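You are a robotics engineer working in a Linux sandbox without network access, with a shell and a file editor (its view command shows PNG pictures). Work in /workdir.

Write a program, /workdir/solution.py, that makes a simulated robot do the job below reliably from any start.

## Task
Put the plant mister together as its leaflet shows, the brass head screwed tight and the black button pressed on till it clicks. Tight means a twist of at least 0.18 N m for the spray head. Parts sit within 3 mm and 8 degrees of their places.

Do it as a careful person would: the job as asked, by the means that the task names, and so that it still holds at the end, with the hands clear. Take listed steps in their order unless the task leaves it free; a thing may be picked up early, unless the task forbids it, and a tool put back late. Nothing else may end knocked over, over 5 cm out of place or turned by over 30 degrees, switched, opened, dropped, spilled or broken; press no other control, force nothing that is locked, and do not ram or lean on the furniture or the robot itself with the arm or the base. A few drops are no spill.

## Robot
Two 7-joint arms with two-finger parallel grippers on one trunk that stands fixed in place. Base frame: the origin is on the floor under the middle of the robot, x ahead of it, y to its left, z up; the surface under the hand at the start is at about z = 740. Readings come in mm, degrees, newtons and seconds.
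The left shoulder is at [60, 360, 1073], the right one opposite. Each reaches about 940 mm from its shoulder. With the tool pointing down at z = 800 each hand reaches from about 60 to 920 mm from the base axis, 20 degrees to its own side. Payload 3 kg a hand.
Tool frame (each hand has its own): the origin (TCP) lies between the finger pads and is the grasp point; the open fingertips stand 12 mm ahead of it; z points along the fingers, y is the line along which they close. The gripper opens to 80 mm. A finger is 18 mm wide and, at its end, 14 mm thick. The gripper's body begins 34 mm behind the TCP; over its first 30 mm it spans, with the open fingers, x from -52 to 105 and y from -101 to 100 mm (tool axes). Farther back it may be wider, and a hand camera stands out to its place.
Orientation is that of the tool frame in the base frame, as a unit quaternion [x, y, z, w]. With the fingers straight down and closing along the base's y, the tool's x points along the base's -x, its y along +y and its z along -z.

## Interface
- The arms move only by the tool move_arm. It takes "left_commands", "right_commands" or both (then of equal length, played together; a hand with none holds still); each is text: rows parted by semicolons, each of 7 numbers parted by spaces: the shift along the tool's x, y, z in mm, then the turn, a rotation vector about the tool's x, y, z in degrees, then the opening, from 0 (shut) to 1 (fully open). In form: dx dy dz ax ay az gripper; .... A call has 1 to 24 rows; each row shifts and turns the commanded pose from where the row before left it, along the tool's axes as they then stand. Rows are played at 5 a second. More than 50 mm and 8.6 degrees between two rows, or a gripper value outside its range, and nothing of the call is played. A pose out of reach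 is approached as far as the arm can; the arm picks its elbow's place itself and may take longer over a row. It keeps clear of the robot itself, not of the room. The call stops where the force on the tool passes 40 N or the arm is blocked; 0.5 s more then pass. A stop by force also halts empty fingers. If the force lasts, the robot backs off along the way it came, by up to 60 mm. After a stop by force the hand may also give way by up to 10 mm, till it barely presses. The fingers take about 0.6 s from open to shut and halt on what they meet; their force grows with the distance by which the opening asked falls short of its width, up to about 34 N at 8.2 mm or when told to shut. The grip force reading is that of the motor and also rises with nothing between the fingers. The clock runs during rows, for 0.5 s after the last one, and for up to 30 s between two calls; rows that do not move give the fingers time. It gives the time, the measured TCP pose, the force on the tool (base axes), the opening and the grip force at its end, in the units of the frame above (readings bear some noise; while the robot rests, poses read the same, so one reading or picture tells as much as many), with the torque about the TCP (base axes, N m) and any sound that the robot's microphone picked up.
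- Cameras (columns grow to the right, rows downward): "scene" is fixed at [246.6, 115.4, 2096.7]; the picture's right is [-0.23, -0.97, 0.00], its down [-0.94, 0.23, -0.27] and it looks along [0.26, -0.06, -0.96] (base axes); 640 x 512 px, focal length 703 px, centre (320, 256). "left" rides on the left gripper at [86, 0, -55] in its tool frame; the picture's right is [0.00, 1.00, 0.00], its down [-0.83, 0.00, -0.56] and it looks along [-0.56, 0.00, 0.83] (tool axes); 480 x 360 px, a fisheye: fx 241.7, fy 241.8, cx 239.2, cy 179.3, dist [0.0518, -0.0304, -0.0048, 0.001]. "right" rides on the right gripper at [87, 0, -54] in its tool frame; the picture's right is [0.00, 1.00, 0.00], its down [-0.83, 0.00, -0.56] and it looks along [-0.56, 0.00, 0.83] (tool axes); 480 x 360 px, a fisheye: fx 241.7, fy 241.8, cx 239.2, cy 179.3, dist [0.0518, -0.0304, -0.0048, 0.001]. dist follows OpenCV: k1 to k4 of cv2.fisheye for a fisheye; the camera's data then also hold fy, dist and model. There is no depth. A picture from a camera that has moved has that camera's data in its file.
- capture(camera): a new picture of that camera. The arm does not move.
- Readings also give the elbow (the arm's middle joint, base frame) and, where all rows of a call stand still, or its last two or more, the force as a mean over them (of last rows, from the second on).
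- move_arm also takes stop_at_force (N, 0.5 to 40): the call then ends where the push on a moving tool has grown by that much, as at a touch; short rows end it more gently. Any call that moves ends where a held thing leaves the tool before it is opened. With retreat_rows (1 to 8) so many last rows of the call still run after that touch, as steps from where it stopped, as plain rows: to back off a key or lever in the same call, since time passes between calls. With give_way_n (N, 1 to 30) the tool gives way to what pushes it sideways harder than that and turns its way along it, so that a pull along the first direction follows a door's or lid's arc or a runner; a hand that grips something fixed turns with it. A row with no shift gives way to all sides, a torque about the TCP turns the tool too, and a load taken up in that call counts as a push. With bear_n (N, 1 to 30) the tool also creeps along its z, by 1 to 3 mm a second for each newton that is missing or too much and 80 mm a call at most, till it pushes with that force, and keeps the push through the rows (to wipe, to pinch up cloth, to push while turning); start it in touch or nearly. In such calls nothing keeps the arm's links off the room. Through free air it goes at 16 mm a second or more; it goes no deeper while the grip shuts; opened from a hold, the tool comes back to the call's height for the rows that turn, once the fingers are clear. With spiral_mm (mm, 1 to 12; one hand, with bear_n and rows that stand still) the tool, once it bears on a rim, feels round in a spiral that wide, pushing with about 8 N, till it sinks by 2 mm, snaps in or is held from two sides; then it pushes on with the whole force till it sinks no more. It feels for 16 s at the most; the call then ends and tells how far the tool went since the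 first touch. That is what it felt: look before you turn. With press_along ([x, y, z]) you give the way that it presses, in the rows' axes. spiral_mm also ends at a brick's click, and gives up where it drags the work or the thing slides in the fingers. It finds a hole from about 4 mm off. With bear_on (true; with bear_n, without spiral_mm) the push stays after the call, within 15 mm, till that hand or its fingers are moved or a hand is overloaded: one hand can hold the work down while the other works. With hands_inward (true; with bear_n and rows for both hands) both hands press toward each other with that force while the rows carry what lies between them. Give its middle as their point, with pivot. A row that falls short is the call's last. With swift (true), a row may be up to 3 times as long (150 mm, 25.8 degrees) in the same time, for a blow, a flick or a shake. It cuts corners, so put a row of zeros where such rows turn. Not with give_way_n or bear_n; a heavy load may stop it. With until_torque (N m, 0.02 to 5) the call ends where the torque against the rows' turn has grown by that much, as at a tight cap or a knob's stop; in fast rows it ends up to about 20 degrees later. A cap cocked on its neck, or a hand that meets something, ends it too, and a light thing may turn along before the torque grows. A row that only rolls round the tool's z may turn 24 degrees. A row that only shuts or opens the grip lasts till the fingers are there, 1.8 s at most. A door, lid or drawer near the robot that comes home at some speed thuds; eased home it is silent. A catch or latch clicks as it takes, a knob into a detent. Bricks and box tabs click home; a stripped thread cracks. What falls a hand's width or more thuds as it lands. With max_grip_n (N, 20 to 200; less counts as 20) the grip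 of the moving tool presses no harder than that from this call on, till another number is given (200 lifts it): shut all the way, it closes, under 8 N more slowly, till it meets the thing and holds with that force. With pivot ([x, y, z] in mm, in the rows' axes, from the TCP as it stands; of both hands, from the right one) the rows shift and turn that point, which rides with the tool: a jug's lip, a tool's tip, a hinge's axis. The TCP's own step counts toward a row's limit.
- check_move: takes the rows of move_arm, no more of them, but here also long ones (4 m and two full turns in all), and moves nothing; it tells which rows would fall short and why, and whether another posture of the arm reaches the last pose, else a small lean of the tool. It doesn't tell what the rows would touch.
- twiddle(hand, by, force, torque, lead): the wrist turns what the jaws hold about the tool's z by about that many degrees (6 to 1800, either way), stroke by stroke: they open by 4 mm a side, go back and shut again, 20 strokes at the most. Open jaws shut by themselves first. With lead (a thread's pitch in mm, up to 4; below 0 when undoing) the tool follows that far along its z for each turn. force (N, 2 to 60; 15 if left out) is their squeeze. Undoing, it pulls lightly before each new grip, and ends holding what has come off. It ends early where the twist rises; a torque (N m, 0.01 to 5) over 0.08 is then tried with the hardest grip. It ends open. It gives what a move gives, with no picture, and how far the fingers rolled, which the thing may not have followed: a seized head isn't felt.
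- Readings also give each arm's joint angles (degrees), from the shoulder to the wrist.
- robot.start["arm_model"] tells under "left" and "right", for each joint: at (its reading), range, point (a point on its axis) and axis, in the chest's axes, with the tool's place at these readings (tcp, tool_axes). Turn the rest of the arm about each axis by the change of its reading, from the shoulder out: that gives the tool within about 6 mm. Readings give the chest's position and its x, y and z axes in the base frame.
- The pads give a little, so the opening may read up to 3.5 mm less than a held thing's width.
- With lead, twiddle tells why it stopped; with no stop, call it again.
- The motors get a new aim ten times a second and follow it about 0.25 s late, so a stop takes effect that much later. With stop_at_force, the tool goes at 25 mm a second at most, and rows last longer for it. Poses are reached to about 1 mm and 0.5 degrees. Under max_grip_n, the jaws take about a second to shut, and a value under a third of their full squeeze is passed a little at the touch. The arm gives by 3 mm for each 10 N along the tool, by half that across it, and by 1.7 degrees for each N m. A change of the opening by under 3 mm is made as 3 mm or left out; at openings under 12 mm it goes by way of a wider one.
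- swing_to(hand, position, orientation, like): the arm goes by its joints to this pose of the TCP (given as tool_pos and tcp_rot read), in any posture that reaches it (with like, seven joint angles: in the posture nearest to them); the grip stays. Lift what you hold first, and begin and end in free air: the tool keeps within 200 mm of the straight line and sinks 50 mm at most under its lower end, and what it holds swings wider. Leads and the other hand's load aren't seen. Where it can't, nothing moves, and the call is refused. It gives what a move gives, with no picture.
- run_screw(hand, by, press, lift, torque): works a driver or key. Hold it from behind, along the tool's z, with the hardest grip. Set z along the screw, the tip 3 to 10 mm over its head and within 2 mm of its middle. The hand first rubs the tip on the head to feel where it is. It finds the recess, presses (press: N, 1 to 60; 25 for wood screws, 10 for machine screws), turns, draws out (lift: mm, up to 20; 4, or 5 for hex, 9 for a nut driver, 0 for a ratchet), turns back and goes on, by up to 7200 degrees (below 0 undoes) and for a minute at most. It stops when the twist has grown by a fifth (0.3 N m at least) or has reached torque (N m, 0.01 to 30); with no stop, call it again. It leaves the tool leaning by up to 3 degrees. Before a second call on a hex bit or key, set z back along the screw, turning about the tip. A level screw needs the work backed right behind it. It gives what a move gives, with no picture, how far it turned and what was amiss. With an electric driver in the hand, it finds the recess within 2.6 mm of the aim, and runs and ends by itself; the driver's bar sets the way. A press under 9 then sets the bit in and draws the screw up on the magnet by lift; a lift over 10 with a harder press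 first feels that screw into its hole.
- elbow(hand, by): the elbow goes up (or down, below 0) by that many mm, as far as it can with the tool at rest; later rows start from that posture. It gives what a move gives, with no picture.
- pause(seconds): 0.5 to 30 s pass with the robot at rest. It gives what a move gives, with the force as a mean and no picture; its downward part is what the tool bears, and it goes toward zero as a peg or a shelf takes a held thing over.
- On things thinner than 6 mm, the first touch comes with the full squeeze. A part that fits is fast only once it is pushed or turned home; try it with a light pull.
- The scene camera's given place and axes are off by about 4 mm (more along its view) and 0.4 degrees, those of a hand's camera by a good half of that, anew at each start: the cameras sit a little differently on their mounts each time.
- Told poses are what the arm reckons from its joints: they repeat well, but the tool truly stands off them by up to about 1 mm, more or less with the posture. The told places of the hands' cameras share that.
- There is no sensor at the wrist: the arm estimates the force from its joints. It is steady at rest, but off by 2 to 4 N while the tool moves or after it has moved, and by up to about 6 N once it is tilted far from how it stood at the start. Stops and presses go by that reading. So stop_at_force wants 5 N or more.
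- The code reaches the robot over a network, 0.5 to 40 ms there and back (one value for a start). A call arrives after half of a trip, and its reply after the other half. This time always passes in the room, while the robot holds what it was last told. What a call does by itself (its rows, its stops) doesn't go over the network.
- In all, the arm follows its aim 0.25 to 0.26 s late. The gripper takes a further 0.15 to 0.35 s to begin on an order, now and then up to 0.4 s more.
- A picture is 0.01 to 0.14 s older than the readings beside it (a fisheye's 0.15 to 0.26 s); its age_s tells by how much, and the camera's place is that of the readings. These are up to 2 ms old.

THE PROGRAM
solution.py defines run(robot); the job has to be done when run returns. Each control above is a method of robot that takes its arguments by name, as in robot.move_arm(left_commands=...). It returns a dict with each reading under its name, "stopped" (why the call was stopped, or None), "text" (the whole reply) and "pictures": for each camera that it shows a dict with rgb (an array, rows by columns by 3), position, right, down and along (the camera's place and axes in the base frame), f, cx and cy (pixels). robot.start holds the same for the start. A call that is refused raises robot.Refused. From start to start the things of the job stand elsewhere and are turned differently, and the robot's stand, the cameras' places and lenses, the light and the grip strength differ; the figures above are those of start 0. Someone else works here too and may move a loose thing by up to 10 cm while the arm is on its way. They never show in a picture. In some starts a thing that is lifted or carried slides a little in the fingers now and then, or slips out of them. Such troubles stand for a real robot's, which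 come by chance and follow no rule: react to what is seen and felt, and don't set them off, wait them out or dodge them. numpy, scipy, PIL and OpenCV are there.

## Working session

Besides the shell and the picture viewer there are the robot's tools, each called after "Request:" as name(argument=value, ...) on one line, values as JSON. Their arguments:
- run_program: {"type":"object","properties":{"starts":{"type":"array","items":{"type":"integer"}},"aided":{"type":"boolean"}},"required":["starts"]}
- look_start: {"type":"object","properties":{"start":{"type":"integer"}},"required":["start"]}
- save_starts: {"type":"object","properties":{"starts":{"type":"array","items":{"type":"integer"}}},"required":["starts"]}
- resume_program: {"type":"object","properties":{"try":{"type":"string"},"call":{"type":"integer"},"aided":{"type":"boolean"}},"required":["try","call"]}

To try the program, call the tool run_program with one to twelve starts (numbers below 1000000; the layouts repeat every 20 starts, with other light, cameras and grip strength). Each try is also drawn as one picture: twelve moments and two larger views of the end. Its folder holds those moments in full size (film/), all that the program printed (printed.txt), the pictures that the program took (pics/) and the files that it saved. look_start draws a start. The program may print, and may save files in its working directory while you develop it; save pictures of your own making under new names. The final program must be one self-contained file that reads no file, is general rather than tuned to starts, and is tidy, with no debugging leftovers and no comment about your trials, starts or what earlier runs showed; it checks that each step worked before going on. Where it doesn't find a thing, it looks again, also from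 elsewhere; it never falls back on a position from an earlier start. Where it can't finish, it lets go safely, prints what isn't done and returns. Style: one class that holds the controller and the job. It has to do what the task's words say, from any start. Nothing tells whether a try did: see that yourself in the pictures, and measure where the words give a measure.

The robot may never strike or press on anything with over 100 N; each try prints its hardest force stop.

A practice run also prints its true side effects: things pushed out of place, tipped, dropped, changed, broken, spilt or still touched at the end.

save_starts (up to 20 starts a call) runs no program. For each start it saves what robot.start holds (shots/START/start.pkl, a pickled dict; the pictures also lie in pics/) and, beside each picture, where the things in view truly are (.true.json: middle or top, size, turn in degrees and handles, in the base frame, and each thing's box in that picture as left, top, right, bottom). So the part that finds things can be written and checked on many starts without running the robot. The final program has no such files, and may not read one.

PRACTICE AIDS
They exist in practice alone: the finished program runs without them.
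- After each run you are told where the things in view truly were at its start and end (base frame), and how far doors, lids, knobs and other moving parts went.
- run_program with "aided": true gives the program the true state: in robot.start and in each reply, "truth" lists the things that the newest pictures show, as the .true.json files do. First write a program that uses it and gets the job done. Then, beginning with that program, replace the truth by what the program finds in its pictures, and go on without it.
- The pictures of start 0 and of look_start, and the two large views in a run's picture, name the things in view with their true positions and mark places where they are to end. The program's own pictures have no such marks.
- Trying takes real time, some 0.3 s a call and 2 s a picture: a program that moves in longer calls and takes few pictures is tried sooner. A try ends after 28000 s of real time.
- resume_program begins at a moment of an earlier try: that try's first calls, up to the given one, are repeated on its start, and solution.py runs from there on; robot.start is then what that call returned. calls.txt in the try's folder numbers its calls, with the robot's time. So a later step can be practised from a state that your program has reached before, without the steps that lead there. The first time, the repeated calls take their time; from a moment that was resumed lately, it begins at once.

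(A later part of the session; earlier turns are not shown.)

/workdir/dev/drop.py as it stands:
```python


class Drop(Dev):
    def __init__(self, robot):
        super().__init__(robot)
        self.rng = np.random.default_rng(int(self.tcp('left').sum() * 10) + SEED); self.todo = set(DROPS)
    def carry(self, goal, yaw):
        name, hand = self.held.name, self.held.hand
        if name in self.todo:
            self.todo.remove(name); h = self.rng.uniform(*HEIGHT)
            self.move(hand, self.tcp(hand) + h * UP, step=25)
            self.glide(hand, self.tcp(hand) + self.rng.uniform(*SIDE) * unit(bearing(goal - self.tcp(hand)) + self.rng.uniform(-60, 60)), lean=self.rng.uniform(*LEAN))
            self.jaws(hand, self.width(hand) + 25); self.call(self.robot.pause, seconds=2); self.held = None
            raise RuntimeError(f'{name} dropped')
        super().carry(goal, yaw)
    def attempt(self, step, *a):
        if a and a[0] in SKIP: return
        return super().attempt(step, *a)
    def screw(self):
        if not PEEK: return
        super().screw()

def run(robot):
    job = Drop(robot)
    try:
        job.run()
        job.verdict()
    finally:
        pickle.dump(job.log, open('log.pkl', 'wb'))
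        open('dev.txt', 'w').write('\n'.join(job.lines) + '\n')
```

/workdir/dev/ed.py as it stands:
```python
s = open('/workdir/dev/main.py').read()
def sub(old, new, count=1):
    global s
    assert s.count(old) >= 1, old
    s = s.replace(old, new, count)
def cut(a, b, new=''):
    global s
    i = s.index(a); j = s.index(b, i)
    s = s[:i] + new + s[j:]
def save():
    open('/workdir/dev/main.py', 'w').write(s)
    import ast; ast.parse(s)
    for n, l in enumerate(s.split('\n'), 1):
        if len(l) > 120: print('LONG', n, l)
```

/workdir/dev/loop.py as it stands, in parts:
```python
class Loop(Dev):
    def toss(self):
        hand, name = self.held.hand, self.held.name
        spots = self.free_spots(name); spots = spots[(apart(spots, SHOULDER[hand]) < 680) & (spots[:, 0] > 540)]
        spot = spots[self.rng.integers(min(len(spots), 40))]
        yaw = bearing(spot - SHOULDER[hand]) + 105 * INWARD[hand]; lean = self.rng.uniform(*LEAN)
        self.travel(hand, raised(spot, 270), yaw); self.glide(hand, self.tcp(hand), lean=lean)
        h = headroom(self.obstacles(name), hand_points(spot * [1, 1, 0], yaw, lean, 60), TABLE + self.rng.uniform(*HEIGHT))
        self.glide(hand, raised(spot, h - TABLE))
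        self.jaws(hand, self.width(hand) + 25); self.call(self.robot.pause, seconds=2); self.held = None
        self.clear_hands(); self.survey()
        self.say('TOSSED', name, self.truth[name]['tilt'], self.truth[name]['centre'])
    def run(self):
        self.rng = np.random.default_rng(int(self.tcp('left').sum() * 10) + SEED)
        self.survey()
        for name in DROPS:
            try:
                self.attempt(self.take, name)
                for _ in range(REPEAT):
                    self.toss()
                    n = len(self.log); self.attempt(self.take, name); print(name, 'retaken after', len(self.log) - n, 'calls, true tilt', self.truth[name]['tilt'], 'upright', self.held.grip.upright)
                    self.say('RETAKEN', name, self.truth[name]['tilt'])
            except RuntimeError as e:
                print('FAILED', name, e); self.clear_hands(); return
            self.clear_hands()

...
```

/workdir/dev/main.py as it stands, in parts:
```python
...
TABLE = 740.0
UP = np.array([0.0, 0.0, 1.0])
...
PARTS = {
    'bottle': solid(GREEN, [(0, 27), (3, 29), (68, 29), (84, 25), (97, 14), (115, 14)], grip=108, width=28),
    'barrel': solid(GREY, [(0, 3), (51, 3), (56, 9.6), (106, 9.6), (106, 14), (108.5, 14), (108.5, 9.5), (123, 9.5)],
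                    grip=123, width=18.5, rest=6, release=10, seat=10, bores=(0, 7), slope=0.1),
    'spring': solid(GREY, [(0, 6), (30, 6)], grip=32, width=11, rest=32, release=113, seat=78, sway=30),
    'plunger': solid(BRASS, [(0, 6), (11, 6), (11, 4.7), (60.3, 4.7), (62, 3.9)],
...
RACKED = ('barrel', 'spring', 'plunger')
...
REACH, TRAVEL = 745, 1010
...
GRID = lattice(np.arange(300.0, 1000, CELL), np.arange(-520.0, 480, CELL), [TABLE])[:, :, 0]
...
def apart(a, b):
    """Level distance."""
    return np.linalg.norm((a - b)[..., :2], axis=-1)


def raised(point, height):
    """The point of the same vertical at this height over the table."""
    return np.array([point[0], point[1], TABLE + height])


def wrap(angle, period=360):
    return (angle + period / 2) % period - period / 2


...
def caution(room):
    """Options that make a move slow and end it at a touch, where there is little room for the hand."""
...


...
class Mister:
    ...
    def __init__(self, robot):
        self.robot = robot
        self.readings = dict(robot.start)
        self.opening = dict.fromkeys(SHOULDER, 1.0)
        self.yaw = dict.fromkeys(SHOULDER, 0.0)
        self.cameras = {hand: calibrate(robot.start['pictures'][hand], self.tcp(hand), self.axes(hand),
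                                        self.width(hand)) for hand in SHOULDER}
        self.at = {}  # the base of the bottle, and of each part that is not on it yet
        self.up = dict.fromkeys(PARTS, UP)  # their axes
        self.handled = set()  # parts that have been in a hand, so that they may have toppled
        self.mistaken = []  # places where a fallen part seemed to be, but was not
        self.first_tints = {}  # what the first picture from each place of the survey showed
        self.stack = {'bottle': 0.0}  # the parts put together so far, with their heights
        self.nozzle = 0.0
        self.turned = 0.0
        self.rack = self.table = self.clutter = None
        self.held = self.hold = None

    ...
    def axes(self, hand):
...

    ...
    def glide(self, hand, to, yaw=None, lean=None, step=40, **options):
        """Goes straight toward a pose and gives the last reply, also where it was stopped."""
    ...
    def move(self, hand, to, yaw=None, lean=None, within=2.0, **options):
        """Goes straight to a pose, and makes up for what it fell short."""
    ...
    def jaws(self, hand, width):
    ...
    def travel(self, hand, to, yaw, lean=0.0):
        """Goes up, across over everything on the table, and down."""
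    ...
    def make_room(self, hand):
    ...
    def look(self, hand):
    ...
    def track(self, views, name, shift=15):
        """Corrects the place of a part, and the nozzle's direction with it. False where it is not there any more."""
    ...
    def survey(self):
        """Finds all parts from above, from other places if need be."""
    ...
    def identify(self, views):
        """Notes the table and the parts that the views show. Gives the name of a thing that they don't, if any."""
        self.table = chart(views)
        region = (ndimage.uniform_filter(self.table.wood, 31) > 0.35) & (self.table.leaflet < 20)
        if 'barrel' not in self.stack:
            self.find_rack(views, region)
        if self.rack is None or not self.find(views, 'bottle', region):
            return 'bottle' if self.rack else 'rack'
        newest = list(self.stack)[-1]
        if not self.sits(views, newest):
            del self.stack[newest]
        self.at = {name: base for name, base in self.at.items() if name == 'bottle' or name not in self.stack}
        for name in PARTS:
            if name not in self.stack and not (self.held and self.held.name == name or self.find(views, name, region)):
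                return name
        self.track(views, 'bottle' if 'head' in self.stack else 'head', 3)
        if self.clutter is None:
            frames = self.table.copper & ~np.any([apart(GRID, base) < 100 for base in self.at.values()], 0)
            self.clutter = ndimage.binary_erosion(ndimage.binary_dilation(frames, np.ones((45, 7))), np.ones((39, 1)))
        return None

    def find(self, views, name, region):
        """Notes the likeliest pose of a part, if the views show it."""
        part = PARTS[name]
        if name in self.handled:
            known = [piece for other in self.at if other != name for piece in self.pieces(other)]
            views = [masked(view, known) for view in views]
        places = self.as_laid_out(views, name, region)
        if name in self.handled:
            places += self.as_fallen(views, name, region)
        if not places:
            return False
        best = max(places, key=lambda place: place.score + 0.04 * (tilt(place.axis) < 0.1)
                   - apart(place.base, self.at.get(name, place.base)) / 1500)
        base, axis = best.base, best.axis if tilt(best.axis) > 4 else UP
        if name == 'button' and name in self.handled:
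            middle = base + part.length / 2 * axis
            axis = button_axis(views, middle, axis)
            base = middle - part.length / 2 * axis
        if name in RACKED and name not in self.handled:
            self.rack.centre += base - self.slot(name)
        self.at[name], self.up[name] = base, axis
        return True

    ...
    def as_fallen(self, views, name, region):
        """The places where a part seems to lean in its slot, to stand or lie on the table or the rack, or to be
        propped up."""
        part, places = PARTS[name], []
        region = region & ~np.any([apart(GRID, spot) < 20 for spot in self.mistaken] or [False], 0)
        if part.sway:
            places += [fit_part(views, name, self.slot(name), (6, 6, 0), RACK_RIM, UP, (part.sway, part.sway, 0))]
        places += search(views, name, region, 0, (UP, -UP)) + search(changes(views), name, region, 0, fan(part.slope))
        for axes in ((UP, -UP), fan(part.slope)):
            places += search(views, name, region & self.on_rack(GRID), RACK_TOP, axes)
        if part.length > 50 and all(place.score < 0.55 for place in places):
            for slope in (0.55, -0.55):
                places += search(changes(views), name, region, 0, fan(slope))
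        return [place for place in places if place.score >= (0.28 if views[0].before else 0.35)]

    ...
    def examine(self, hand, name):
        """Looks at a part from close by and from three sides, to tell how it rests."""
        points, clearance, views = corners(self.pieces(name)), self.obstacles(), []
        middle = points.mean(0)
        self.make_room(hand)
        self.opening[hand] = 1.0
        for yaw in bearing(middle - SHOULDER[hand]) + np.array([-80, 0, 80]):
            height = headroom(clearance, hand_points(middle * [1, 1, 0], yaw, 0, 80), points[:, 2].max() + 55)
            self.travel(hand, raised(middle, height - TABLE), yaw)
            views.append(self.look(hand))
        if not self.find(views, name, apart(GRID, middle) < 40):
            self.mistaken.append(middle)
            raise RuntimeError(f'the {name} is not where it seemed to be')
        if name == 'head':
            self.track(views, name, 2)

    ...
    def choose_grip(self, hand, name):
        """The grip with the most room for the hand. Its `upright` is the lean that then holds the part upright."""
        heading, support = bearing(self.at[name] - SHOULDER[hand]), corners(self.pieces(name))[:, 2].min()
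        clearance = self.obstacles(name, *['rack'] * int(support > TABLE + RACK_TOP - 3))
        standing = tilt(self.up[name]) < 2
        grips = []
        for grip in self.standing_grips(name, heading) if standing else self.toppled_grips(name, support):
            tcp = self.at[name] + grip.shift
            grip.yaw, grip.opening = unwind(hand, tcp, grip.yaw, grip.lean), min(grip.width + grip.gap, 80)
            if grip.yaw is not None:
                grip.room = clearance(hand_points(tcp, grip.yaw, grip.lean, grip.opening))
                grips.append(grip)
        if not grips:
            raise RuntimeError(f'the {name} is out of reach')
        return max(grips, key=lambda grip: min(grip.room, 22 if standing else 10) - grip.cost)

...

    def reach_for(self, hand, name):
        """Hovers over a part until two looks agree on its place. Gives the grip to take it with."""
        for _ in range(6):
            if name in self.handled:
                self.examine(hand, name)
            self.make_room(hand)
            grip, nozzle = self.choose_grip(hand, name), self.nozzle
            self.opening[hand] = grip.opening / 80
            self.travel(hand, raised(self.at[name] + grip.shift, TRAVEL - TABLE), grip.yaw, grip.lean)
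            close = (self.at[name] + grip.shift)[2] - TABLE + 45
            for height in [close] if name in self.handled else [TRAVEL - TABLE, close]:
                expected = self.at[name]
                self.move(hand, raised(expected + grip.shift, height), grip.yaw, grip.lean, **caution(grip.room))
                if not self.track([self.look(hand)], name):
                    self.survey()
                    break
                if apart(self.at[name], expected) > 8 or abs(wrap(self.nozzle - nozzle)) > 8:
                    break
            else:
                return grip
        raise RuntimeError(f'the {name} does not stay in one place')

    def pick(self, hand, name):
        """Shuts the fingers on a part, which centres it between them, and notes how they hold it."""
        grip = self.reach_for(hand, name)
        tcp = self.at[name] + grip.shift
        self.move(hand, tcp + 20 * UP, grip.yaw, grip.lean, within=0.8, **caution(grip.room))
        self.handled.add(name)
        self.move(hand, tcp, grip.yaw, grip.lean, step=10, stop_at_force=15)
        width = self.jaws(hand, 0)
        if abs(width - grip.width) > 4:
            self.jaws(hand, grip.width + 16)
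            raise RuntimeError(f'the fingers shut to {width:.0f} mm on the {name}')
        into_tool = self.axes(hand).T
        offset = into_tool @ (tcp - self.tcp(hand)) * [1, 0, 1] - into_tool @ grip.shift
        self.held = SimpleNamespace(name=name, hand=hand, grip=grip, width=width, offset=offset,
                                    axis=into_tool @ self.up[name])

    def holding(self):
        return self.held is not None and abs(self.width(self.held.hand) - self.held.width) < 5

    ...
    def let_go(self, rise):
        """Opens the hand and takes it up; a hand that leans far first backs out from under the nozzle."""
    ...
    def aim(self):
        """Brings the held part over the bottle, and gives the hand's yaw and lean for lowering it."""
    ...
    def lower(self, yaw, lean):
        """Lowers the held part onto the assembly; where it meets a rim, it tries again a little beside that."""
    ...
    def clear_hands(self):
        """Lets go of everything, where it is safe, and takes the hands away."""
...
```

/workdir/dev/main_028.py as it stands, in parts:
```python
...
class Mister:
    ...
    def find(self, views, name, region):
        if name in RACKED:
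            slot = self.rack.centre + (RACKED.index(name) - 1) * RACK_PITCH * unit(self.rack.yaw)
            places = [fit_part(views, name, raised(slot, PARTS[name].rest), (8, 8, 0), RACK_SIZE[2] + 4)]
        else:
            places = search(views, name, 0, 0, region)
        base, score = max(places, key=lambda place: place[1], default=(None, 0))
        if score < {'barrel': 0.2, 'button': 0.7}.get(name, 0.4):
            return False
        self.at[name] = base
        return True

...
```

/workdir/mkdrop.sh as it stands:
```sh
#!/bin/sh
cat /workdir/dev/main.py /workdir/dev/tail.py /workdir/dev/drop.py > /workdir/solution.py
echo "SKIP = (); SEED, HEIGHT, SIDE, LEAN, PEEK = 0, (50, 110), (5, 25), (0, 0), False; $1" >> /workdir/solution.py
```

View /tmp/a.png

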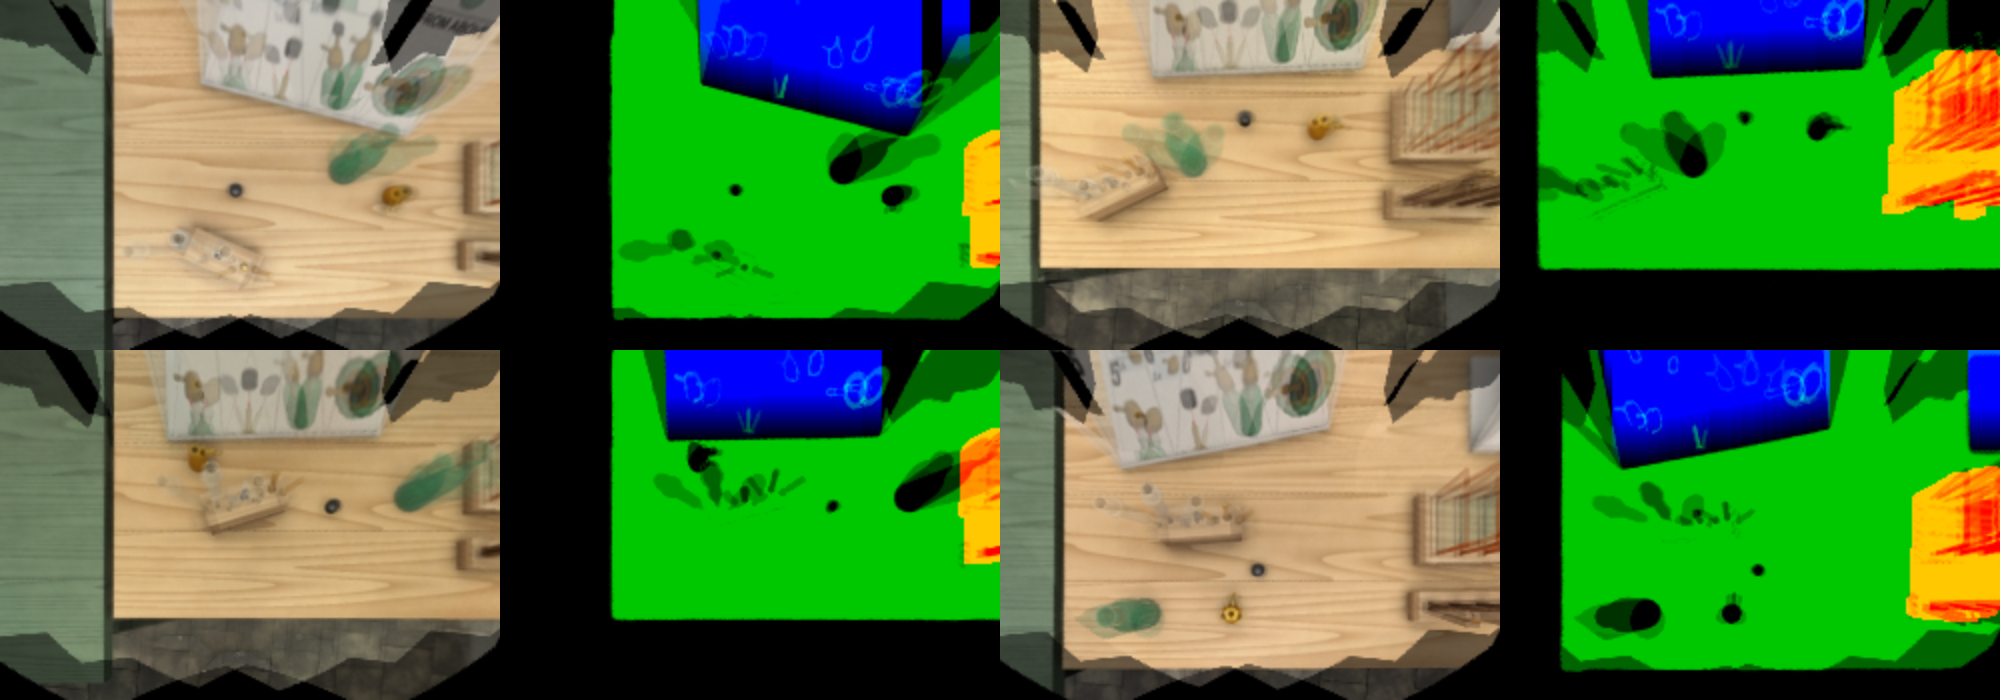

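Request:
run_program(starts=[56,57,58,60], aided=true)

```text
start 56: the program ran to its end; ended at 632 s after 356 calls; force stops 0; side effects: none; picture: runs/035_start56/film.png
truly, at the start (base frame, mm): mister bottle middle [641.0, -79.0, 797.0], turned 94.0 degrees; pump barrel middle [608.0, 119.0, 807.0], turned -71.0 degrees; pump spring middle [622.0, 72.0, 788.0], turned -71.0 degrees; pump plunger middle [638.0, 25.0, 793.0], turned -71.0 degrees; spray head middle [562.0, -169.0, 756.0], turned -2.0 degrees; thumb button middle [668.0, -194.0, 748.0], turned -159.0 degrees; corner post middle [537.0, -460.0, 819.0], turned 0.0 degrees; corner post middle [537.0, -510.0, 819.0], turned -90.0 degrees; clear pane middle [687.0, -469.0, 803.0], turned 0.0 degrees; corner post middle [537.0, -560.0, 819.0], turned -90.0 degrees; pump parts holder middle [622.0, 72.0, 761.0], turned -71.0 degrees; clear pane middle [687.0, -513.0, 803.0], turned 0.0 degrees; post holder middle [537.0, -535.0, 753.0], turned -90.0 degrees; clear pane middle [687.0, -557.0, 803.0], turned 0.0 degrees; corner post middle [537.0, -610.0, 819.0], turned -180.0 degrees; pane holder middle [687.0, -535.0, 753.0], turned -90.0 degrees
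truly, at the end (base frame, mm): mister bottle middle [641.0, -79.0, 797.0], turned 94.0 degrees; pump barrel middle [608.0, 119.0, 807.0], turned -71.0 degrees; pump spring middle [622.0, 72.0, 788.0], turned -71.0 degrees; pump plunger middle [638.0, 25.0, 793.0], turned -71.0 degrees; spray head middle [652.0, -223.0, 756.0], turned 137.0 degrees; thumb button middle [501.0, -39.0, 748.0], turned 53.0 degrees; corner post middle [537.0, -460.0, 819.0], turned 0.0 degrees; corner post middle [537.0, -510.0, 819.0], turned -90.0 degrees; corner post middle [537.0, -560.0, 819.0], turned -90.0 degrees; corner post middle [537.0, -610.0, 819.0], turned -180.0 degrees; post holder middle [537.0, -535.0, 753.0], turned -90.0 degrees; clear pane middle [687.0, -469.0, 803.0], turned 0.0 degrees; clear pane middle [687.0, -513.0, 803.0], turned 0.0 degrees; clear pane middle [687.0, -557.0, 803.0], turned 0.0 degrees; clear pane middle [687.0, -601.0, 803.0], turned 0.0 degrees; pane holder middle [687.0, -535.0, 753.0], turned -90.0 degrees
button retaken after 57 calls, true tilt 0 upright 0
button retaken after 86 calls, true tilt 0 upright 0
button retaken after 87 calls, true tilt 1 upright 0
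FAILED head the right hand was stopped: stopped in row 4 (right hand): the held thing left the tool; the commanded pose is now the measured one

start 57: the program ran to its end; ended at 631 s after 295 calls; force stops 0; side effects: none; picture: runs/035_start57/film.png
truly, at the start (base frame, mm): mister bottle middle [630.0, 21.0, 797.0], turned 145.0 degrees; pump barrel middle [666.0, 222.0, 807.0], turned -90.0 degrees; pump spring middle [665.0, 173.0, 788.0], turned -90.0 degrees; pump plunger middle [665.0, 123.0, 793.0], turned -90.0 degrees; spray head middle [591.0, -155.0, 756.0], turned 54.0 degrees; thumb button middle [555.0, -4.0, 748.0], turned 27.0 degrees; corner post middle [487.0, -410.0, 819.0], turned 0.0 degrees; clear pane middle [637.0, -419.0, 803.0], turned 0.0 degrees; corner post middle [487.0, -460.0, 819.0], turned -90.0 degrees; clear pane middle [637.0, -463.0, 803.0], turned 0.0 degrees; corner post middle [487.0, -510.0, 819.0], turned -90.0 degrees; clear pane middle [637.0, -507.0, 803.0], turned 0.0 degrees; post holder middle [487.0, -485.0, 753.0], turned -90.0 degrees; pump parts holder middle [665.0, 173.0, 761.0], turned -90.0 degrees; pane holder middle [637.0, -485.0, 753.0], turned -90.0 degrees; corner post middle [487.0, -560.0, 819.0], turned -180.0 degrees
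truly, at the end (base frame, mm): mister bottle middle [630.0, 21.0, 797.0], turned 145.0 degrees; pump barrel middle [666.0, 222.0, 807.0], turned -90.0 degrees; pump spring middle [665.0, 173.0, 788.0], turned -90.0 degrees; pump plunger middle [665.0, 123.0, 793.0], turned -90.0 degrees; spray head middle [591.0, -155.0, 756.0], turned 54.0 degrees; thumb button middle [629.0, 307.0, 744.0], turned -101.0 degrees; corner post middle [487.0, -460.0, 819.0], turned -90.0 degrees; corner post middle [487.0, -510.0, 819.0], turned -90.0 degrees; corner post middle [487.0, -410.0, 819.0], turned 0.0 degrees; corner post middle [487.0, -560.0, 819.0], turned -180.0 degrees; post holder middle [487.0, -485.0, 753.0], turned -90.0 degrees; clear pane middle [637.0, -463.0, 803.0], turned 0.0 degrees; clear pane middle [637.0, -507.0, 803.0], turned 0.0 degrees; clear pane middle [637.0, -419.0, 803.0], turned 0.0 degrees; clear pane middle [637.0, -551.0, 803.0], turned 0.0 degrees; pane holder middle [637.0, -485.0, 753.0], turned -90.0 degrees
Trying again: the button is not where it seemed to be.
Trying again: the button is not where it seemed to be.
Trying again: the button is not where it seemed to be.
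Trying again: the button is not where it seemed to be.
Trying again: the button is not where it seemed to be.
Trying again: the button is not where it seemed to be.
Trying again: the button is not where it seemed to be.
FAILED button the button is not where it seemed to be

start 58: the program ran to its end; ended at 1382 s after 734 calls; force stops 0; side effects: none; picture: runs/035_start58/film.png
truly, at the start (base frame, mm): mister bottle middle [699.0, 241.0, 797.0], turned -89.0 degrees; pump barrel middle [602.0, 214.0, 807.0], turned -87.0 degrees; pump spring middle [603.0, 165.0, 788.0], turned -87.0 degrees; pump plunger middle [606.0, 115.0, 793.0], turned -87.0 degrees; spray head middle [641.0, 47.0, 756.0], turned 1.0 degrees; thumb button middle [702.0, -296.0, 748.0], turned 118.0 degrees; pump parts holder middle [603.0, 165.0, 761.0], turned -87.0 degrees; mister leaflet middle [937.0, -39.0, 873.0], turned -81.0 degrees; corner post middle [537.0, -410.0, 819.0], turned 0.0 degrees; clear pane middle [687.0, -419.0, 803.0], turned 0.0 degrees
truly, at the end (base frame, mm): mister bottle middle [699.0, 241.0, 797.0], turned -89.0 degrees; pump barrel middle [602.0, 214.0, 807.0], turned -87.0 degrees; pump spring middle [603.0, 165.0, 788.0], turned -87.0 degrees; pump plunger middle [606.0, 115.0, 793.0], turned -87.0 degrees; spray head middle [671.0, -28.0, 756.0], turned -86.0 degrees; thumb button middle [544.0, -85.0, 748.0], turned 100.0 degrees; corner post middle [537.0, -460.0, 819.0], turned -90.0 degrees; corner post middle [537.0, -510.0, 819.0], turned -90.0 degrees; corner post middle [537.0, -410.0, 819.0], turned 0.0 degrees; corner post middle [537.0, -560.0, 819.0], turned 180.0 degrees; post holder middle [537.0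, -485.0, 753.0], turned -90.0 degrees; clear pane middle [687.0, -463.0, 803.0], turned 0.0 degrees; clear pane middle [687.0, -507.0, 803.0], turned 0.0 degrees; clear pane middle [687.0, -419.0, 803.0], turned 0.0 degrees; clear pane middle [687.0, -551.0, 803.0], turned 0.0 degrees; pane holder middle [687.0, -485.0, 753.0], turned -90.0 degrees
button retaken after 85 calls, true tilt 0 upright 0
button retaken after 124 calls, true tilt 0 upright 0
button retaken after 24 calls, true tilt 0 upright 0
head retaken after 58 calls, true tilt 0 upright 0
Trying again: the fingers shut to 19 mm on the head.
Trying again: the fingers shut to 19 mm on the head.
head retaken after 173 calls, true tilt 0 upright 0
head retaken after 57 calls, true tilt 0 upright 0

start 60: the program ran to its end; ended at 4187 s after 1889 calls; force stops 0; side effects: none; picture: runs/035_start60/film.png
truly, at the start (base frame, mm): mister bottle middle [594.0, -36.0, 797.0], turned 178.0 degrees; pump barrel middle [649.0, 225.0, 807.0], turned -63.0 degrees; pump spring middle [669.0, 181.0, 788.0], turned -63.0 degrees; pump plunger middle [692.0, 136.0, 793.0], turned -63.0 degrees; spray head middle [522.0, -144.0, 756.0], turned 89.0 degrees; thumb button middle [753.0, 21.0, 748.0], turned -58.0 degrees; clear pane middle [637.0, -319.0, 803.0], turned 0.0 degrees; corner post middle [487.0, -310.0, 819.0], turned 0.0 degrees; clear pane middle [637.0, -363.0, 803.0], turned 0.0 degrees; corner post middle [487.0, -360.0, 819.0], turned -90.0 degrees; clear pane middle [637.0, -407.0, 803.0], turned 0.0 degrees; corner post middle [487.0, -410.0, 819.0], turned -90.0 degrees; pane holder middle [637.0, -385.0, 753.0], turned -90.0 degrees; clear pane middle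 [637.0, -451.0, 803.0], turned 0.0 degrees; corner post middle [487.0, -460.0, 819.0], turned -180.0 degrees; post holder middle [487.0, -385.0, 753.0], turned -90.0 degrees
truly, at the end (base frame, mm): mister bottle middle [594.0, -36.0, 797.0], turned 178.0 degrees; pump barrel middle [649.0, 225.0, 807.0], turned -63.0 degrees; pump spring middle [669.0, 181.0, 788.0], turned -63.0 degrees; pump plunger middle [692.0, 136.0, 793.0], turned -63.0 degrees; spray head middle [522.0, -144.0, 756.0], turned 89.0 degrees; thumb button middle [623.0, 167.0, 747.0], turned 134.0 degrees; corner post middle [487.0, -460.0, 819.0], turned -180.0 degrees; corner post middle [487.0, -410.0, 819.0], turned -90.0 degrees; corner post middle [487.0, -360.0, 819.0], turned -90.0 degrees; corner post middle [487.0, -310.0, 819.0], turned 0.0 degrees; post holder middle [487.0, -385.0, 753.0], turned -90.0 degrees; clear pane middle [637.0, -451.0, 803.0], turned 0.0 degrees; clear pane middle [637.0, -407.0, 803.0], turned 0.0 degrees; clear pane middle [637.0, -363.0, 803.0], turned 0.0 degrees; clear pane middle [637.0, -319.0, 803.0], turned 0.0 degrees; pane holder middle [637.0, -385.0, 753.0], turned -90.0 degrees
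Trying again: the button does not stay in one place.
Trying again: the button does not stay in one place.
Trying again: the button does not stay in one place.
Trying again: the button does not stay in one place.
Trying again: the button does not stay in one place.
Trying again: the button does not stay in one place.
Trying again: the button does not stay in one place.
FAILED button the button does not stay in one place
```

```bash
cd /workdir; for s in 56 58; do echo == $s; grep -E "^[0-9]+ (find \w+ 3|grip |TOSS)" runs/035_start$s/dev.txt | cut -c1-150 | sed 's/ err.*at//'; done; for s in 57 60; do echo == $s; grep -E "^[0-9]+ (find|grip |TOSS)" runs/035_start$s/dev.txt | cut -c1-170 | head -7; done
```

```text
== 56
50 TOSSED button 90 [592.0, -245.0, 753.0]
64 find button 3 True tilt 90 b 115 true 90 [ 592. -245.  753.] -0.59:-0.04 -0.14:-0.12 0.53:-0.48
64 grip right button yaw -65 lean 0 upright None release 52 w 24 room 24
99 find button 3 True tilt 0 b 0 true 0 [489. -36. 748.] 0.85:-0.05 0.84:0.03 0.80:-0.04
99 grip right button yaw 17 lean 0 upright 0 release None w 24 room 30
131 TOSSED button 180 [582.0, -222.0, 747.0]
146 find button 3 True tilt 180 b -180 true 180 [ 582. -222.  747.] 0.80:-1.51 0.80:-2.07 0.80:-1.91
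146 grip right button yaw 71 lean -30 upright None release 52 w 24 room 13
178 find button 3 True tilt 90 b -40 true 90 [507. -41. 753.] -0.57:-1.37 -0.14:-0.36 0.54:-0.10
178 grip right button yaw 140 lean -15.0 upright None release 52 w 24 room 10
209 find button 3 True tilt 0 b 0 true 0 [499. -42. 748.] 0.82:-0.05 0.82:-0.04 0.81:0.01
209 grip right button yaw 20 lean 0 upright 0 release None w 24 room 30
243 TOSSED button 180 [655.0, -169.0, 747.0]
257 find button 3 True tilt 180 b -180 true 180 [ 655. -169.  747.] 0.83:-1.41 0.89:-0.98 0.80:-1.77
257 grip right button yaw 88 lean -30 upright None release 52 w 24 room 10
290 find button 3 True tilt 90 b -39 true 90 [502. -47. 753.] -0.56:-1.37 -0.15:-0.26 0.53:-0.11
290 grip right button yaw 141 lean -30 upright None release 52 w 24 room 9
321 find button 3 True tilt 0 b 0 true 0 [501. -39. 748.] 0.82:-0.04 0.81:-0.09 0.79:0.09
321 grip right button yaw 16 lean 0 upright 0 release None w 24 room 30
== 58
53 TOSSED button 90 [532.0, -224.0, 753.0]
70 find button 3 True tilt 90 b -71 true 90 [ 532. -224.  753.] -0.27:-0.72 -0.55:-1.29 0.08:-0.06
70 grip left button yaw -71 lean 0 upright None release 0 w 24 room 30
100 find button 3 True tilt 90 b 130 true 90 [ 520. -218.  753.] 0.07:0.00 0.58:-0.09 0.13:0.08
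100 grip left button yaw -50 lean -30 upright None release 52 w 24 room 30
130 find button 3 True tilt 0 b 0 true 0 [ 525. -217.  748.] 0.82:-0.05 0.81:-0.16 0.80:-0.17
130 grip left button yaw -27 lean 0 upright 0 release None w 24 room 30
165 TOSSED button 180 [580.0, -52.0, 747.0]
180 find button 3 True tilt 180 b -180 true 180 [580. -52. 747.] 0.81:-1.68 0.80:-1.61 0.80:-1.38
180 grip left button yaw -163 lean -30 upright None release 52 w 24 room 25
213 find button 3 True tilt 90 b 32 true 90 [564. -60. 753.] 0.53:-0.11 -0.13:-0.03 -0.55:-1.35
213 grip left button yaw -148 lean -15.0 upright None release 52 w 24 room 15
245 find button 3 True tilt 0 b 0 true 0 [560. -58. 748.] 0.82:-0.05 0.82:-0.06 0.82:-0.08
245 grip left button yaw -20 lean 0 upright 0 release None w 24 room 24
280 find button 3 True tilt 0 b 0 true 0 [627. -98. 748.] 0.81:0.00 0.80:0.03 0.80:-0.13
280 grip left button yaw -19 lean 0 upright 0 release None w 24 room 30
315 TOSSED button 0 [544.0, -85.0, 748.0]
330 find button 3 True tilt 0 b 0 true 0 [544. -85. 748.] 0.81:-0.01 0.81:-0.10 0.80:-0.12
330 grip left button yaw -23 lean 0 upright 0 release None w 24 room 30
386 TOSSED head 107 [563.0, 19.0, 754.0]
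402 find head 3 True tilt 107 b -129 true 107 [563.  19. 754.]
402 grip left head yaw 51 lean -30 upright None release 52 w 37 room 14
436 find head 3 True tilt 0 b 0 true 0 [681. -28. 756.]
436 grip left head yaw -12 lean 0 upright 0 release None w 36 room 30
469 TOSSED head 107 [750.0, 61.0, 754.0]
485 find head 3 True tilt 107 b -98 true 107 [750.  61. 754.]
485 grip left head yaw -8 lean 0 upright None release 0 w 32 room 20
530 find head 3 True tilt 107 b -96 true 107 [751.  77. 754.]
530 grip left head yaw -6 lean 0 upright None release 0 w 32 room 20
574 find head 3 True tilt 107 b -94 true 107 [752.  98. 754.]
574 grip left head yaw -4 lean 0 upright None release 0 w 32 room 18
603 find head 3 True tilt 107 b 177 true 107 [696. -11. 754.]
603 grip left head yaw -3 lean -30 upright None release 52 w 37 room 29
634 find head 3 True tilt 0 b 0 true 0 [690. -23. 756.]
634 grip left head yaw -99 lean 0 upright 0 release None w 36 room 30
667 TOSSED head 107 [585.0, -56.0, 754.0]
683 find head 3 True tilt 107 b -167 true 107 [585. -56. 754.]
683 grip left head yaw 13 lean -30 upright None release 52 w 37 room 24
715 find head 3 True tilt 0 b 0 true 0 [672. -39. 756.]
715 grip left head yaw -85 lean 0 upright 0 release None w 36 room 30
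== 57
52 find button 4 True tilt 180 b -180 true 39 err [-147.2 -735.4    3.5] at [629. 307. 744.] 0.51:0.00 0.64:0.01 0.82:-0.34 0.65:-0.10
52 TOSSED button 39 [629.0, 307.0, 744.0]
66 find button 3 False tilt 180 b -180 true 39 err [-147.2 -735.4    3.5] at [629. 307. 744.]
83 find button 4 True tilt 0 b -180 true 39 err [-147.7 -743.3    3.5] at [629. 307. 744.] -0.51:0.00 -0.64:0.02 -0.81:-0.10 -0.65:-0.05
97 find button 3 False tilt 0 b -180 true 39 err [-147.7 -743.3    3.5] at [629. 307. 744.]
114 find button 4 True tilt 0 b 0 true 39 err [-146.9 -784.4    3.5] at [629. 307. 744.] 0.48:0.00 0.60:-0.01 0.77:0.12 0.61:-0.36
128 find button 3 False tilt 0 b 0 true 39 err [-146.9 -784.4    3.5] at [629. 307. 744.]
== 60
77 find button 4 True tilt 90 b -105 true 180 err [-2.3 -5.1  5.3] at [623. 167. 747.] 0.00:-0.13 0.44:-0.57 0.70:-0.19 0.47:-0.40
77 TOSSED button 180 [623.0, 167.0, 747.0]
92 find button 3 True tilt 180 b -180 true 180 err [-0.5 -0.3  0.5] at [623. 167. 747.] 0.90:-1.11 0.93:-0.60 0.87:-0.91
92 grip left button yaw 15 lean -30 upright None release 52 w 24 room 2
111 find button 4 True tilt 90 b -111 true 180 err [-2.3 -5.   5.3] at [623. 167. 747.] 0.03:-0.11 0.46:-0.55 0.70:-0.29 0.49:-0.39
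126 find button 3 True tilt 180 b -180 true 180 err [-0.4 -0.4  0.5] at [623. 167. 747.] 0.90:-1.11 0.93:-0.68 0.87:-0.95
126 grip left button yaw 15 lean -30 upright None release 52 w 24 room 2
```

```bash
cd /workdir/dev; python3 - <<'E'
from ed import *
sub('''        region = (ndimage.uniform_filter(self.table.wood, 31) > 0.35) & (self.table.leaflet < 20)
''', '''        region = (ndimage.uniform_filter(self.table.wood, 31) > 0.3) & (self.table.leaflet < 20)
''')
sub('''        region = region & ~np.any([apart(GRID, spot) < 20 for spot in self.mistaken] or [False], 0)
''', '''        region = region & ~np.any([self.clutter, *(apart(GRID, spot) < 20 for spot in self.mistaken)], 0)
''')
cut("    def reach_for", "    def holding", '''    def reach_for(self, hand, name):
        """Hovers over a part until two looks agree on its place. Gives the grip to take it with."""
        for _ in range(6):
            self.make_room(hand)
            if name in self.handled:
                self.examine(hand, name)
            grip, nozzle = self.choose_grip(hand, name), self.nozzle
            self.opening[hand] = grip.opening / 80
            self.travel(hand, raised(self.at[name] + grip.shift, TRAVEL - TABLE), grip.yaw, grip.lean)
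            for height in () if name in self.handled else (TRAVEL - TABLE, (self.at[name] + grip.shift)[2] - TABLE + 45):
                expected = self.at[name]
                self.move(hand, raised(expected + grip.shift, height), grip.yaw, grip.lean, **caution(grip.room))
                if not self.track([self.look(hand)], name):
                    self.survey()
                    break
                if apart(self.at[name], expected) > 8 or abs(wrap(self.nozzle - nozzle)) > 8:
                    break
            else:
                return grip
        raise RuntimeError(f'the {name} does not stay in one place')

    def pick(self, hand, name):
        """Shuts the fingers on a part, which centres it between them, and notes how they hold it."""
        grip = self.reach_for(hand, name)
        tcp = self.at[name] + grip.shift
        self.tried.append(grip)
        self.move(hand, tcp + 20 * UP, grip.yaw, grip.lean, within=0.8, **caution(grip.room))
        self.handled.add(name)
        self.move(hand, tcp, grip.yaw, grip.lean, step=10, stop_at_force=15)
        width = self.jaws(hand, 0)
        if abs(width - grip.width) > 4:
            self.jaws(hand, grip.opening)
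            raise RuntimeError(f'the fingers shut to {width:.0f} mm on the {name}')
        self.tried = []
        into_tool = self.axes(hand).T
        offset = into_tool @ (tcp - self.tcp(hand)) * [1, 0, 1] - into_tool @ grip.shift
        self.held = SimpleNamespace(name=name, hand=hand, grip=grip, width=width, offset=offset,
                                    axis=into_tool @ self.up[name])

''')
sub('''            for height in () if name in self.handled else (TRAVEL - TABLE, (self.at[name] + grip.shift)[2] - TABLE + 45):
''', '''            if name in self.handled:
                return grip
            for height in (TRAVEL - TABLE, (self.at[name] + grip.shift)[2] - TABLE + 45):
''')
sub('''        middle = points.mean(0)
        self.make_room(hand)
''', '''        middle = points.mean(0)
''')
sub('''                grips.append(grip)
''', '''                grip.cost += 4 * sum(abs(wrap(grip.yaw - old.yaw)) + abs(grip.lean - old.lean) < 12 for old in self.tried)
                grips.append(grip)
''')
sub('''                grip.cost += 4 * sum(abs(wrap(grip.yaw - old.yaw)) + abs(grip.lean - old.lean) < 12 for old in self.tried)
''', '''                grip.cost += 4 * sum(abs(grip.yaw - old.yaw) + abs(grip.lean - old.lean) < 12 for old in self.tried)
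''')
sub('''        self.first_tints = {}''', '''        self.tried = []  # the grips that have missed since the last one that held
        self.first_tints = {}''')
save()
d = open('loop.py').read()
d = d.replace("""                    self.toss()
""", """                    try: self.toss()
                    except RuntimeError as e:
                        if 'left the tool' not in str(e): raise
                        print('slip'); self.clear_hands(); self.survey()
""")
d = d.replace("            self.clear_hands()\n\ndef", "            if name in RACKED:\n                self.lower(*self.aim()); hand = self.held.hand; self.stack[name] = PARTS[name].seat; del self.at[name]; self.let_go(60); self.move(hand, self.tcp(hand), lean=0)\n            self.clear_hands()\n\ndef")
d = d.replace("self.travel(hand, raised(spot, 270), yaw); self.glide(hand, self.tcp(hand), lean=lean)", "self.travel(hand, raised(spot, 270), yaw); self.glide(hand, self.tcp(hand), lean=lean if name not in RACKED else self.held.grip.upright + lean)")
d = d.replace("        self.glide(hand, raised(spot, h - TABLE))", "        self.glide(hand, raised(spot, h - TABLE + (PARTS[name].grip * 0.8 if name in RACKED else 0)))")
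open('loop.py', 'w').write(d)
E
cd ..; ./mkdrop.sh "DROPS=['barrel','spring','plunger','head','button']; HEIGHT=(50,100); SIDE=(5,40); LEAN=(0,25); SEED=3; PEEK=True"
```

```text
(no output)
```

Request:
run_program(starts=[61,62,63,64], aided=true)

```text
start 61: the program ran to its end; ended at 677 s after 274 calls; force stops 0; side effects: none; picture: runs/036_start61/film.png
truly, at the start (base frame, mm): mister bottle middle [600.0, 149.0, 797.0], turned -120.0 degrees; pump barrel middle [724.0, 272.0, 807.0], turned -70.0 degrees; pump spring middle [739.0, 225.0, 788.0], turned -70.0 degrees; pump plunger middle [756.0, 178.0, 793.0], turned -70.0 degrees; spray head middle [722.0, -47.0, 756.0], turned -161.0 degrees; thumb button middle [789.0, -202.0, 748.0], turned -87.0 degrees; pump parts holder middle [739.0, 225.0, 761.0], turned -70.0 degrees
truly, at the end (base frame, mm): mister bottle middle [600.0, 149.0, 797.0], turned -120.0 degrees; pump barrel middle [858.0, 243.0, 790.0], turned -110.0 degrees; pump spring middle [739.0, 225.0, 788.0], turned -70.0 degrees; pump plunger middle [756.0, 178.0, 793.0], turned -70.0 degrees; spray head middle [722.0, -47.0, 756.0], turned -161.0 degrees; thumb button middle [789.0, -202.0, 748.0], turned -87.0 degrees; corner post middle [587.0, -460.0, 819.0], turned -90.0 degrees; corner post middle [587.0, -510.0, 819.0], turned 180.0 degrees; corner post middle [587.0, -410.0, 819.0], turned -90.0 degrees; corner post middle [587.0, -360.0, 819.0], turned 0.0 degrees; post holder middle [587.0, -435.0, 753.0], turned -90.0 degrees; clear pane middle [737.0, -501.0, 803.0], turned 0.0 degrees; clear pane middle [737.0, -457.0, 803.0], turned 0.0 degrees; clear pane middle [737.0, -413.0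, 803.0], turned 0.0 degrees; clear pane middle [737.0, -369.0, 803.0], turned 0.0 degrees
Trying again: barrel dropped.
Trying again: the barrel is not where it seemed to be.
Trying again: the barrel is not where it seemed to be.
Trying again: the barrel is not where it seemed to be.
Trying again: the barrel is not where it seemed to be.
Trying again: the barrel is not where it seemed to be.
Trying again: the barrel is not where it seemed to be.
Stopped: the barrel is not where it seemed to be. Not done: the barrel put in, the spring put in, the plunger put in, the head put on, the head screwed tight, the button clicked on.

start 62: the program ran to its end; ended at 649 s after 286 calls; force stops 0; side effects: none; picture: runs/036_start62/film.png
truly, at the start (base frame, mm): mister bottle middle [626.0, -205.0, 797.0], turned -109.0 degrees; pump barrel middle [649.0, -22.0, 807.0], turned -86.0 degrees; pump spring middle [651.0, -71.0, 788.0], turned -86.0 degrees; pump plunger middle [654.0, -121.0, 793.0], turned -86.0 degrees; spray head middle [550.0, -299.0, 756.0], turned 178.0 degrees; thumb button middle [561.0, -68.0, 748.0], turned 161.0 degrees; corner post middle [487.0, -510.0, 819.0], turned 0.0 degrees; corner post middle [487.0, -560.0, 819.0], turned -90.0 degrees; corner post middle [487.0, -610.0, 819.0], turned -90.0 degrees; clear pane middle [637.0, -519.0, 803.0], turned 0.0 degrees; post holder middle [487.0, -585.0, 753.0], turned -90.0 degrees; pump parts holder middle [651.0, -71.0, 761.0], turned -86.0 degrees; corner post middle [487.0, -660.0, 819.0], turned -180.0 degrees; mister leaflet middle [844.0, -90.0, 873.0], turned -92.0 degrees; clear pane middle [637.0, -563.0, 803.0], turned 0.0 degrees; clear pane middle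 [637.0, -607.0, 803.0], turned 0.0 degrees
truly, at the end (base frame, mm): mister bottle middle [499.0, -180.0, 797.0], turned -105.0 degrees; pump barrel middle [764.0, 3.0, 792.0], turned -104.0 degrees; pump spring middle [651.0, -71.0, 788.0], turned -86.0 degrees; pump plunger middle [654.0, -121.0, 793.0], turned -86.0 degrees; spray head middle [550.0, -299.0, 756.0], turned 178.0 degrees; thumb button middle [561.0, -68.0, 748.0], turned 161.0 degrees; corner post middle [487.0, -510.0, 819.0], turned 0.0 degrees; corner post middle [487.0, -560.0, 819.0], turned -90.0 degrees; corner post middle [487.0, -610.0, 819.0], turned -90.0 degrees; corner post middle [487.0, -660.0, 819.0], turned -180.0 degrees; post holder middle [487.0, -585.0, 753.0], turned -90.0 degrees; clear pane middle [637.0, -519.0, 803.0], turned 0.0 degrees; clear pane middle [637.0, -563.0, 803.0], turned 0.0 degrees; clear pane middle [637.0, -607.0, 803.0], turned 0.0 degrees; clear pane middle [637.0, -651.0, 803.0], turned 0.0 degrees; pane holder middle [637.0, -585.0, 753.0], turned -90.0 degrees
Trying again: barrel dropped.
Trying again: the barrel is not where it seemed to be.
Trying again: the barrel is not where it seemed to be.
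Trying again: the barrel is not where it seemed to be.
Trying again: the barrel is not where it seemed to be.
Trying again: the barrel is not where it seemed to be.
Trying again: the barrel is not where it seemed to be.
Stopped: the barrel is not where it seemed to be. Not done: the barrel put in, the spring put in, the plunger put in, the head put on, the head screwed tight, the button clicked on.

start 63: the program ran to its end; ended at 1080 s after 644 calls; force stops 0; side effects: none; picture: runs/036_start63/film.png
truly, at the start (base frame, mm): mister bottle middle [487.0, 133.0, 797.0], turned 14.0 degrees; pump barrel middle [667.0, 137.0, 807.0], turned -105.0 degrees; pump spring middle [653.0, 90.0, 788.0], turned -105.0 degrees; pump plunger middle [640.0, 41.0, 793.0], turned -105.0 degrees; spray head middle [691.0, -55.0, 756.0], turned -86.0 degrees; thumb button middle [650.0, -134.0, 748.0], turned 70.0 degrees; corner post middle [537.0, -360.0, 819.0], turned 0.0 degrees; corner post middle [537.0, -410.0, 819.0], turned -90.0 degrees; clear pane middle [687.0, -369.0, 803.0], turned 0.0 degrees; clear pane middle [687.0, -413.0, 803.0], turned 0.0 degrees; corner post middle [537.0, -460.0, 819.0], turned -90.0 degrees; pump parts holder middle [653.0, 90.0, 761.0], turned -105.0 degrees; clear pane middle [687.0, -457.0, 803.0], turned 0.0 degrees; post holder middle [537.0, -435.0, 753.0], turned -90.0 degrees; corner post middle [537.0, -510.0, 819.0], turned -180.0 degrees
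truly, at the end (base frame, mm): mister bottle middle [470.0, 135.0, 797.0], turned -14.0 degrees; pump plunger middle [469.0, 135.0, 881.0], turned 76.0 degrees; spray head middle [480.0, 132.0, 861.0], turned 166.0 degrees; thumb button middle [469.0, 135.0, 911.0], turned 85.0 degrees; corner post middle [537.0, -460.0, 819.0], turned -90.0 degrees; corner post middle [537.0, -510.0, 819.0], turned -180.0 degrees; corner post middle [537.0, -410.0, 819.0], turned -90.0 degrees; corner post middle [537.0, -360.0, 819.0], turned 0.0 degrees; post holder middle [537.0, -435.0, 753.0], turned -90.0 degrees; clear pane middle [687.0, -501.0, 803.0], turned 0.0 degrees; clear pane middle [687.0, -457.0, 803.0], turned 0.0 degrees; clear pane middle [687.0, -413.0, 803.0], turned 0.0 degrees; clear pane middle [687.0, -369.0, 803.0], turned 0.0 degrees; pane holder middle [687.0, -435.0, 753.0], turned -90.0 degrees
Trying again: barrel dropped.
Trying again: spring dropped.
Trying again: plunger dropped.
Trying again: head dropped.
Trying again: button dropped.
The mister is put together.

start 64: the program ran to its end; ended at 1252 s after 737 calls; force stops 0; side effects: none; picture: runs/036_start64/film.png
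truly, at the start (base frame, mm): mister bottle middle [685.0, 141.0, 797.0], turned -60.0 degrees; pump barrel middle [646.0, 41.0, 807.0], turned -108.0 degrees; pump spring middle [629.0, -5.0, 788.0], turned -108.0 degrees; pump plunger middle [614.0, -53.0, 793.0], turned -108.0 degrees; spray head middle [668.0, -158.0, 756.0], turned 61.0 degrees; thumb button middle [447.0, -66.0, 748.0], turned 96.0 degrees; pump parts holder middle [629.0, -5.0, 761.0], turned -108.0 degrees; corner post middle [487.0, -460.0, 819.0], turned 0.0 degrees
truly, at the end (base frame, mm): mister bottle middle [567.0, 164.0, 797.0], turned 110.0 degrees; pump plunger middle [566.0, 163.0, 881.0], turned 149.0 degrees; spray head middle [578.0, 166.0, 861.0], turned -170.0 degrees; thumb button middle [567.0, 163.0, 911.0], turned -115.0 degrees; corner post middle [487.0, -460.0, 819.0], turned 0.0 degrees; corner post middle [487.0, -510.0, 819.0], turned -90.0 degrees; corner post middle [487.0, -560.0, 819.0], turned -90.0 degrees; corner post middle [487.0, -610.0, 819.0], turned -180.0 degrees; post holder middle [487.0, -535.0, 753.0], turned -90.0 degrees; clear pane middle [637.0, -469.0, 803.0], turned 0.0 degrees; clear pane middle [637.0, -513.0, 803.0], turned 0.0 degrees; clear pane middle [637.0, -557.0, 803.0], turned 0.0 degrees; clear pane middle [637.0, -601.0, 803.0], turned 0.0 degrees; pane holder middle [637.0, -535.0, 753.0], turned -90.0 degrees
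Trying again: barrel dropped.
Trying again: the right hand fell 16 mm short.
Trying again: spring dropped.
Trying again: plunger dropped.
Trying again: the right hand was stopped: stopped in row 8 (right hand): the held thing left the tool; the commanded pose is now the measured one.
Trying again: head dropped.
Trying again: button dropped.
The mister is put together.
```

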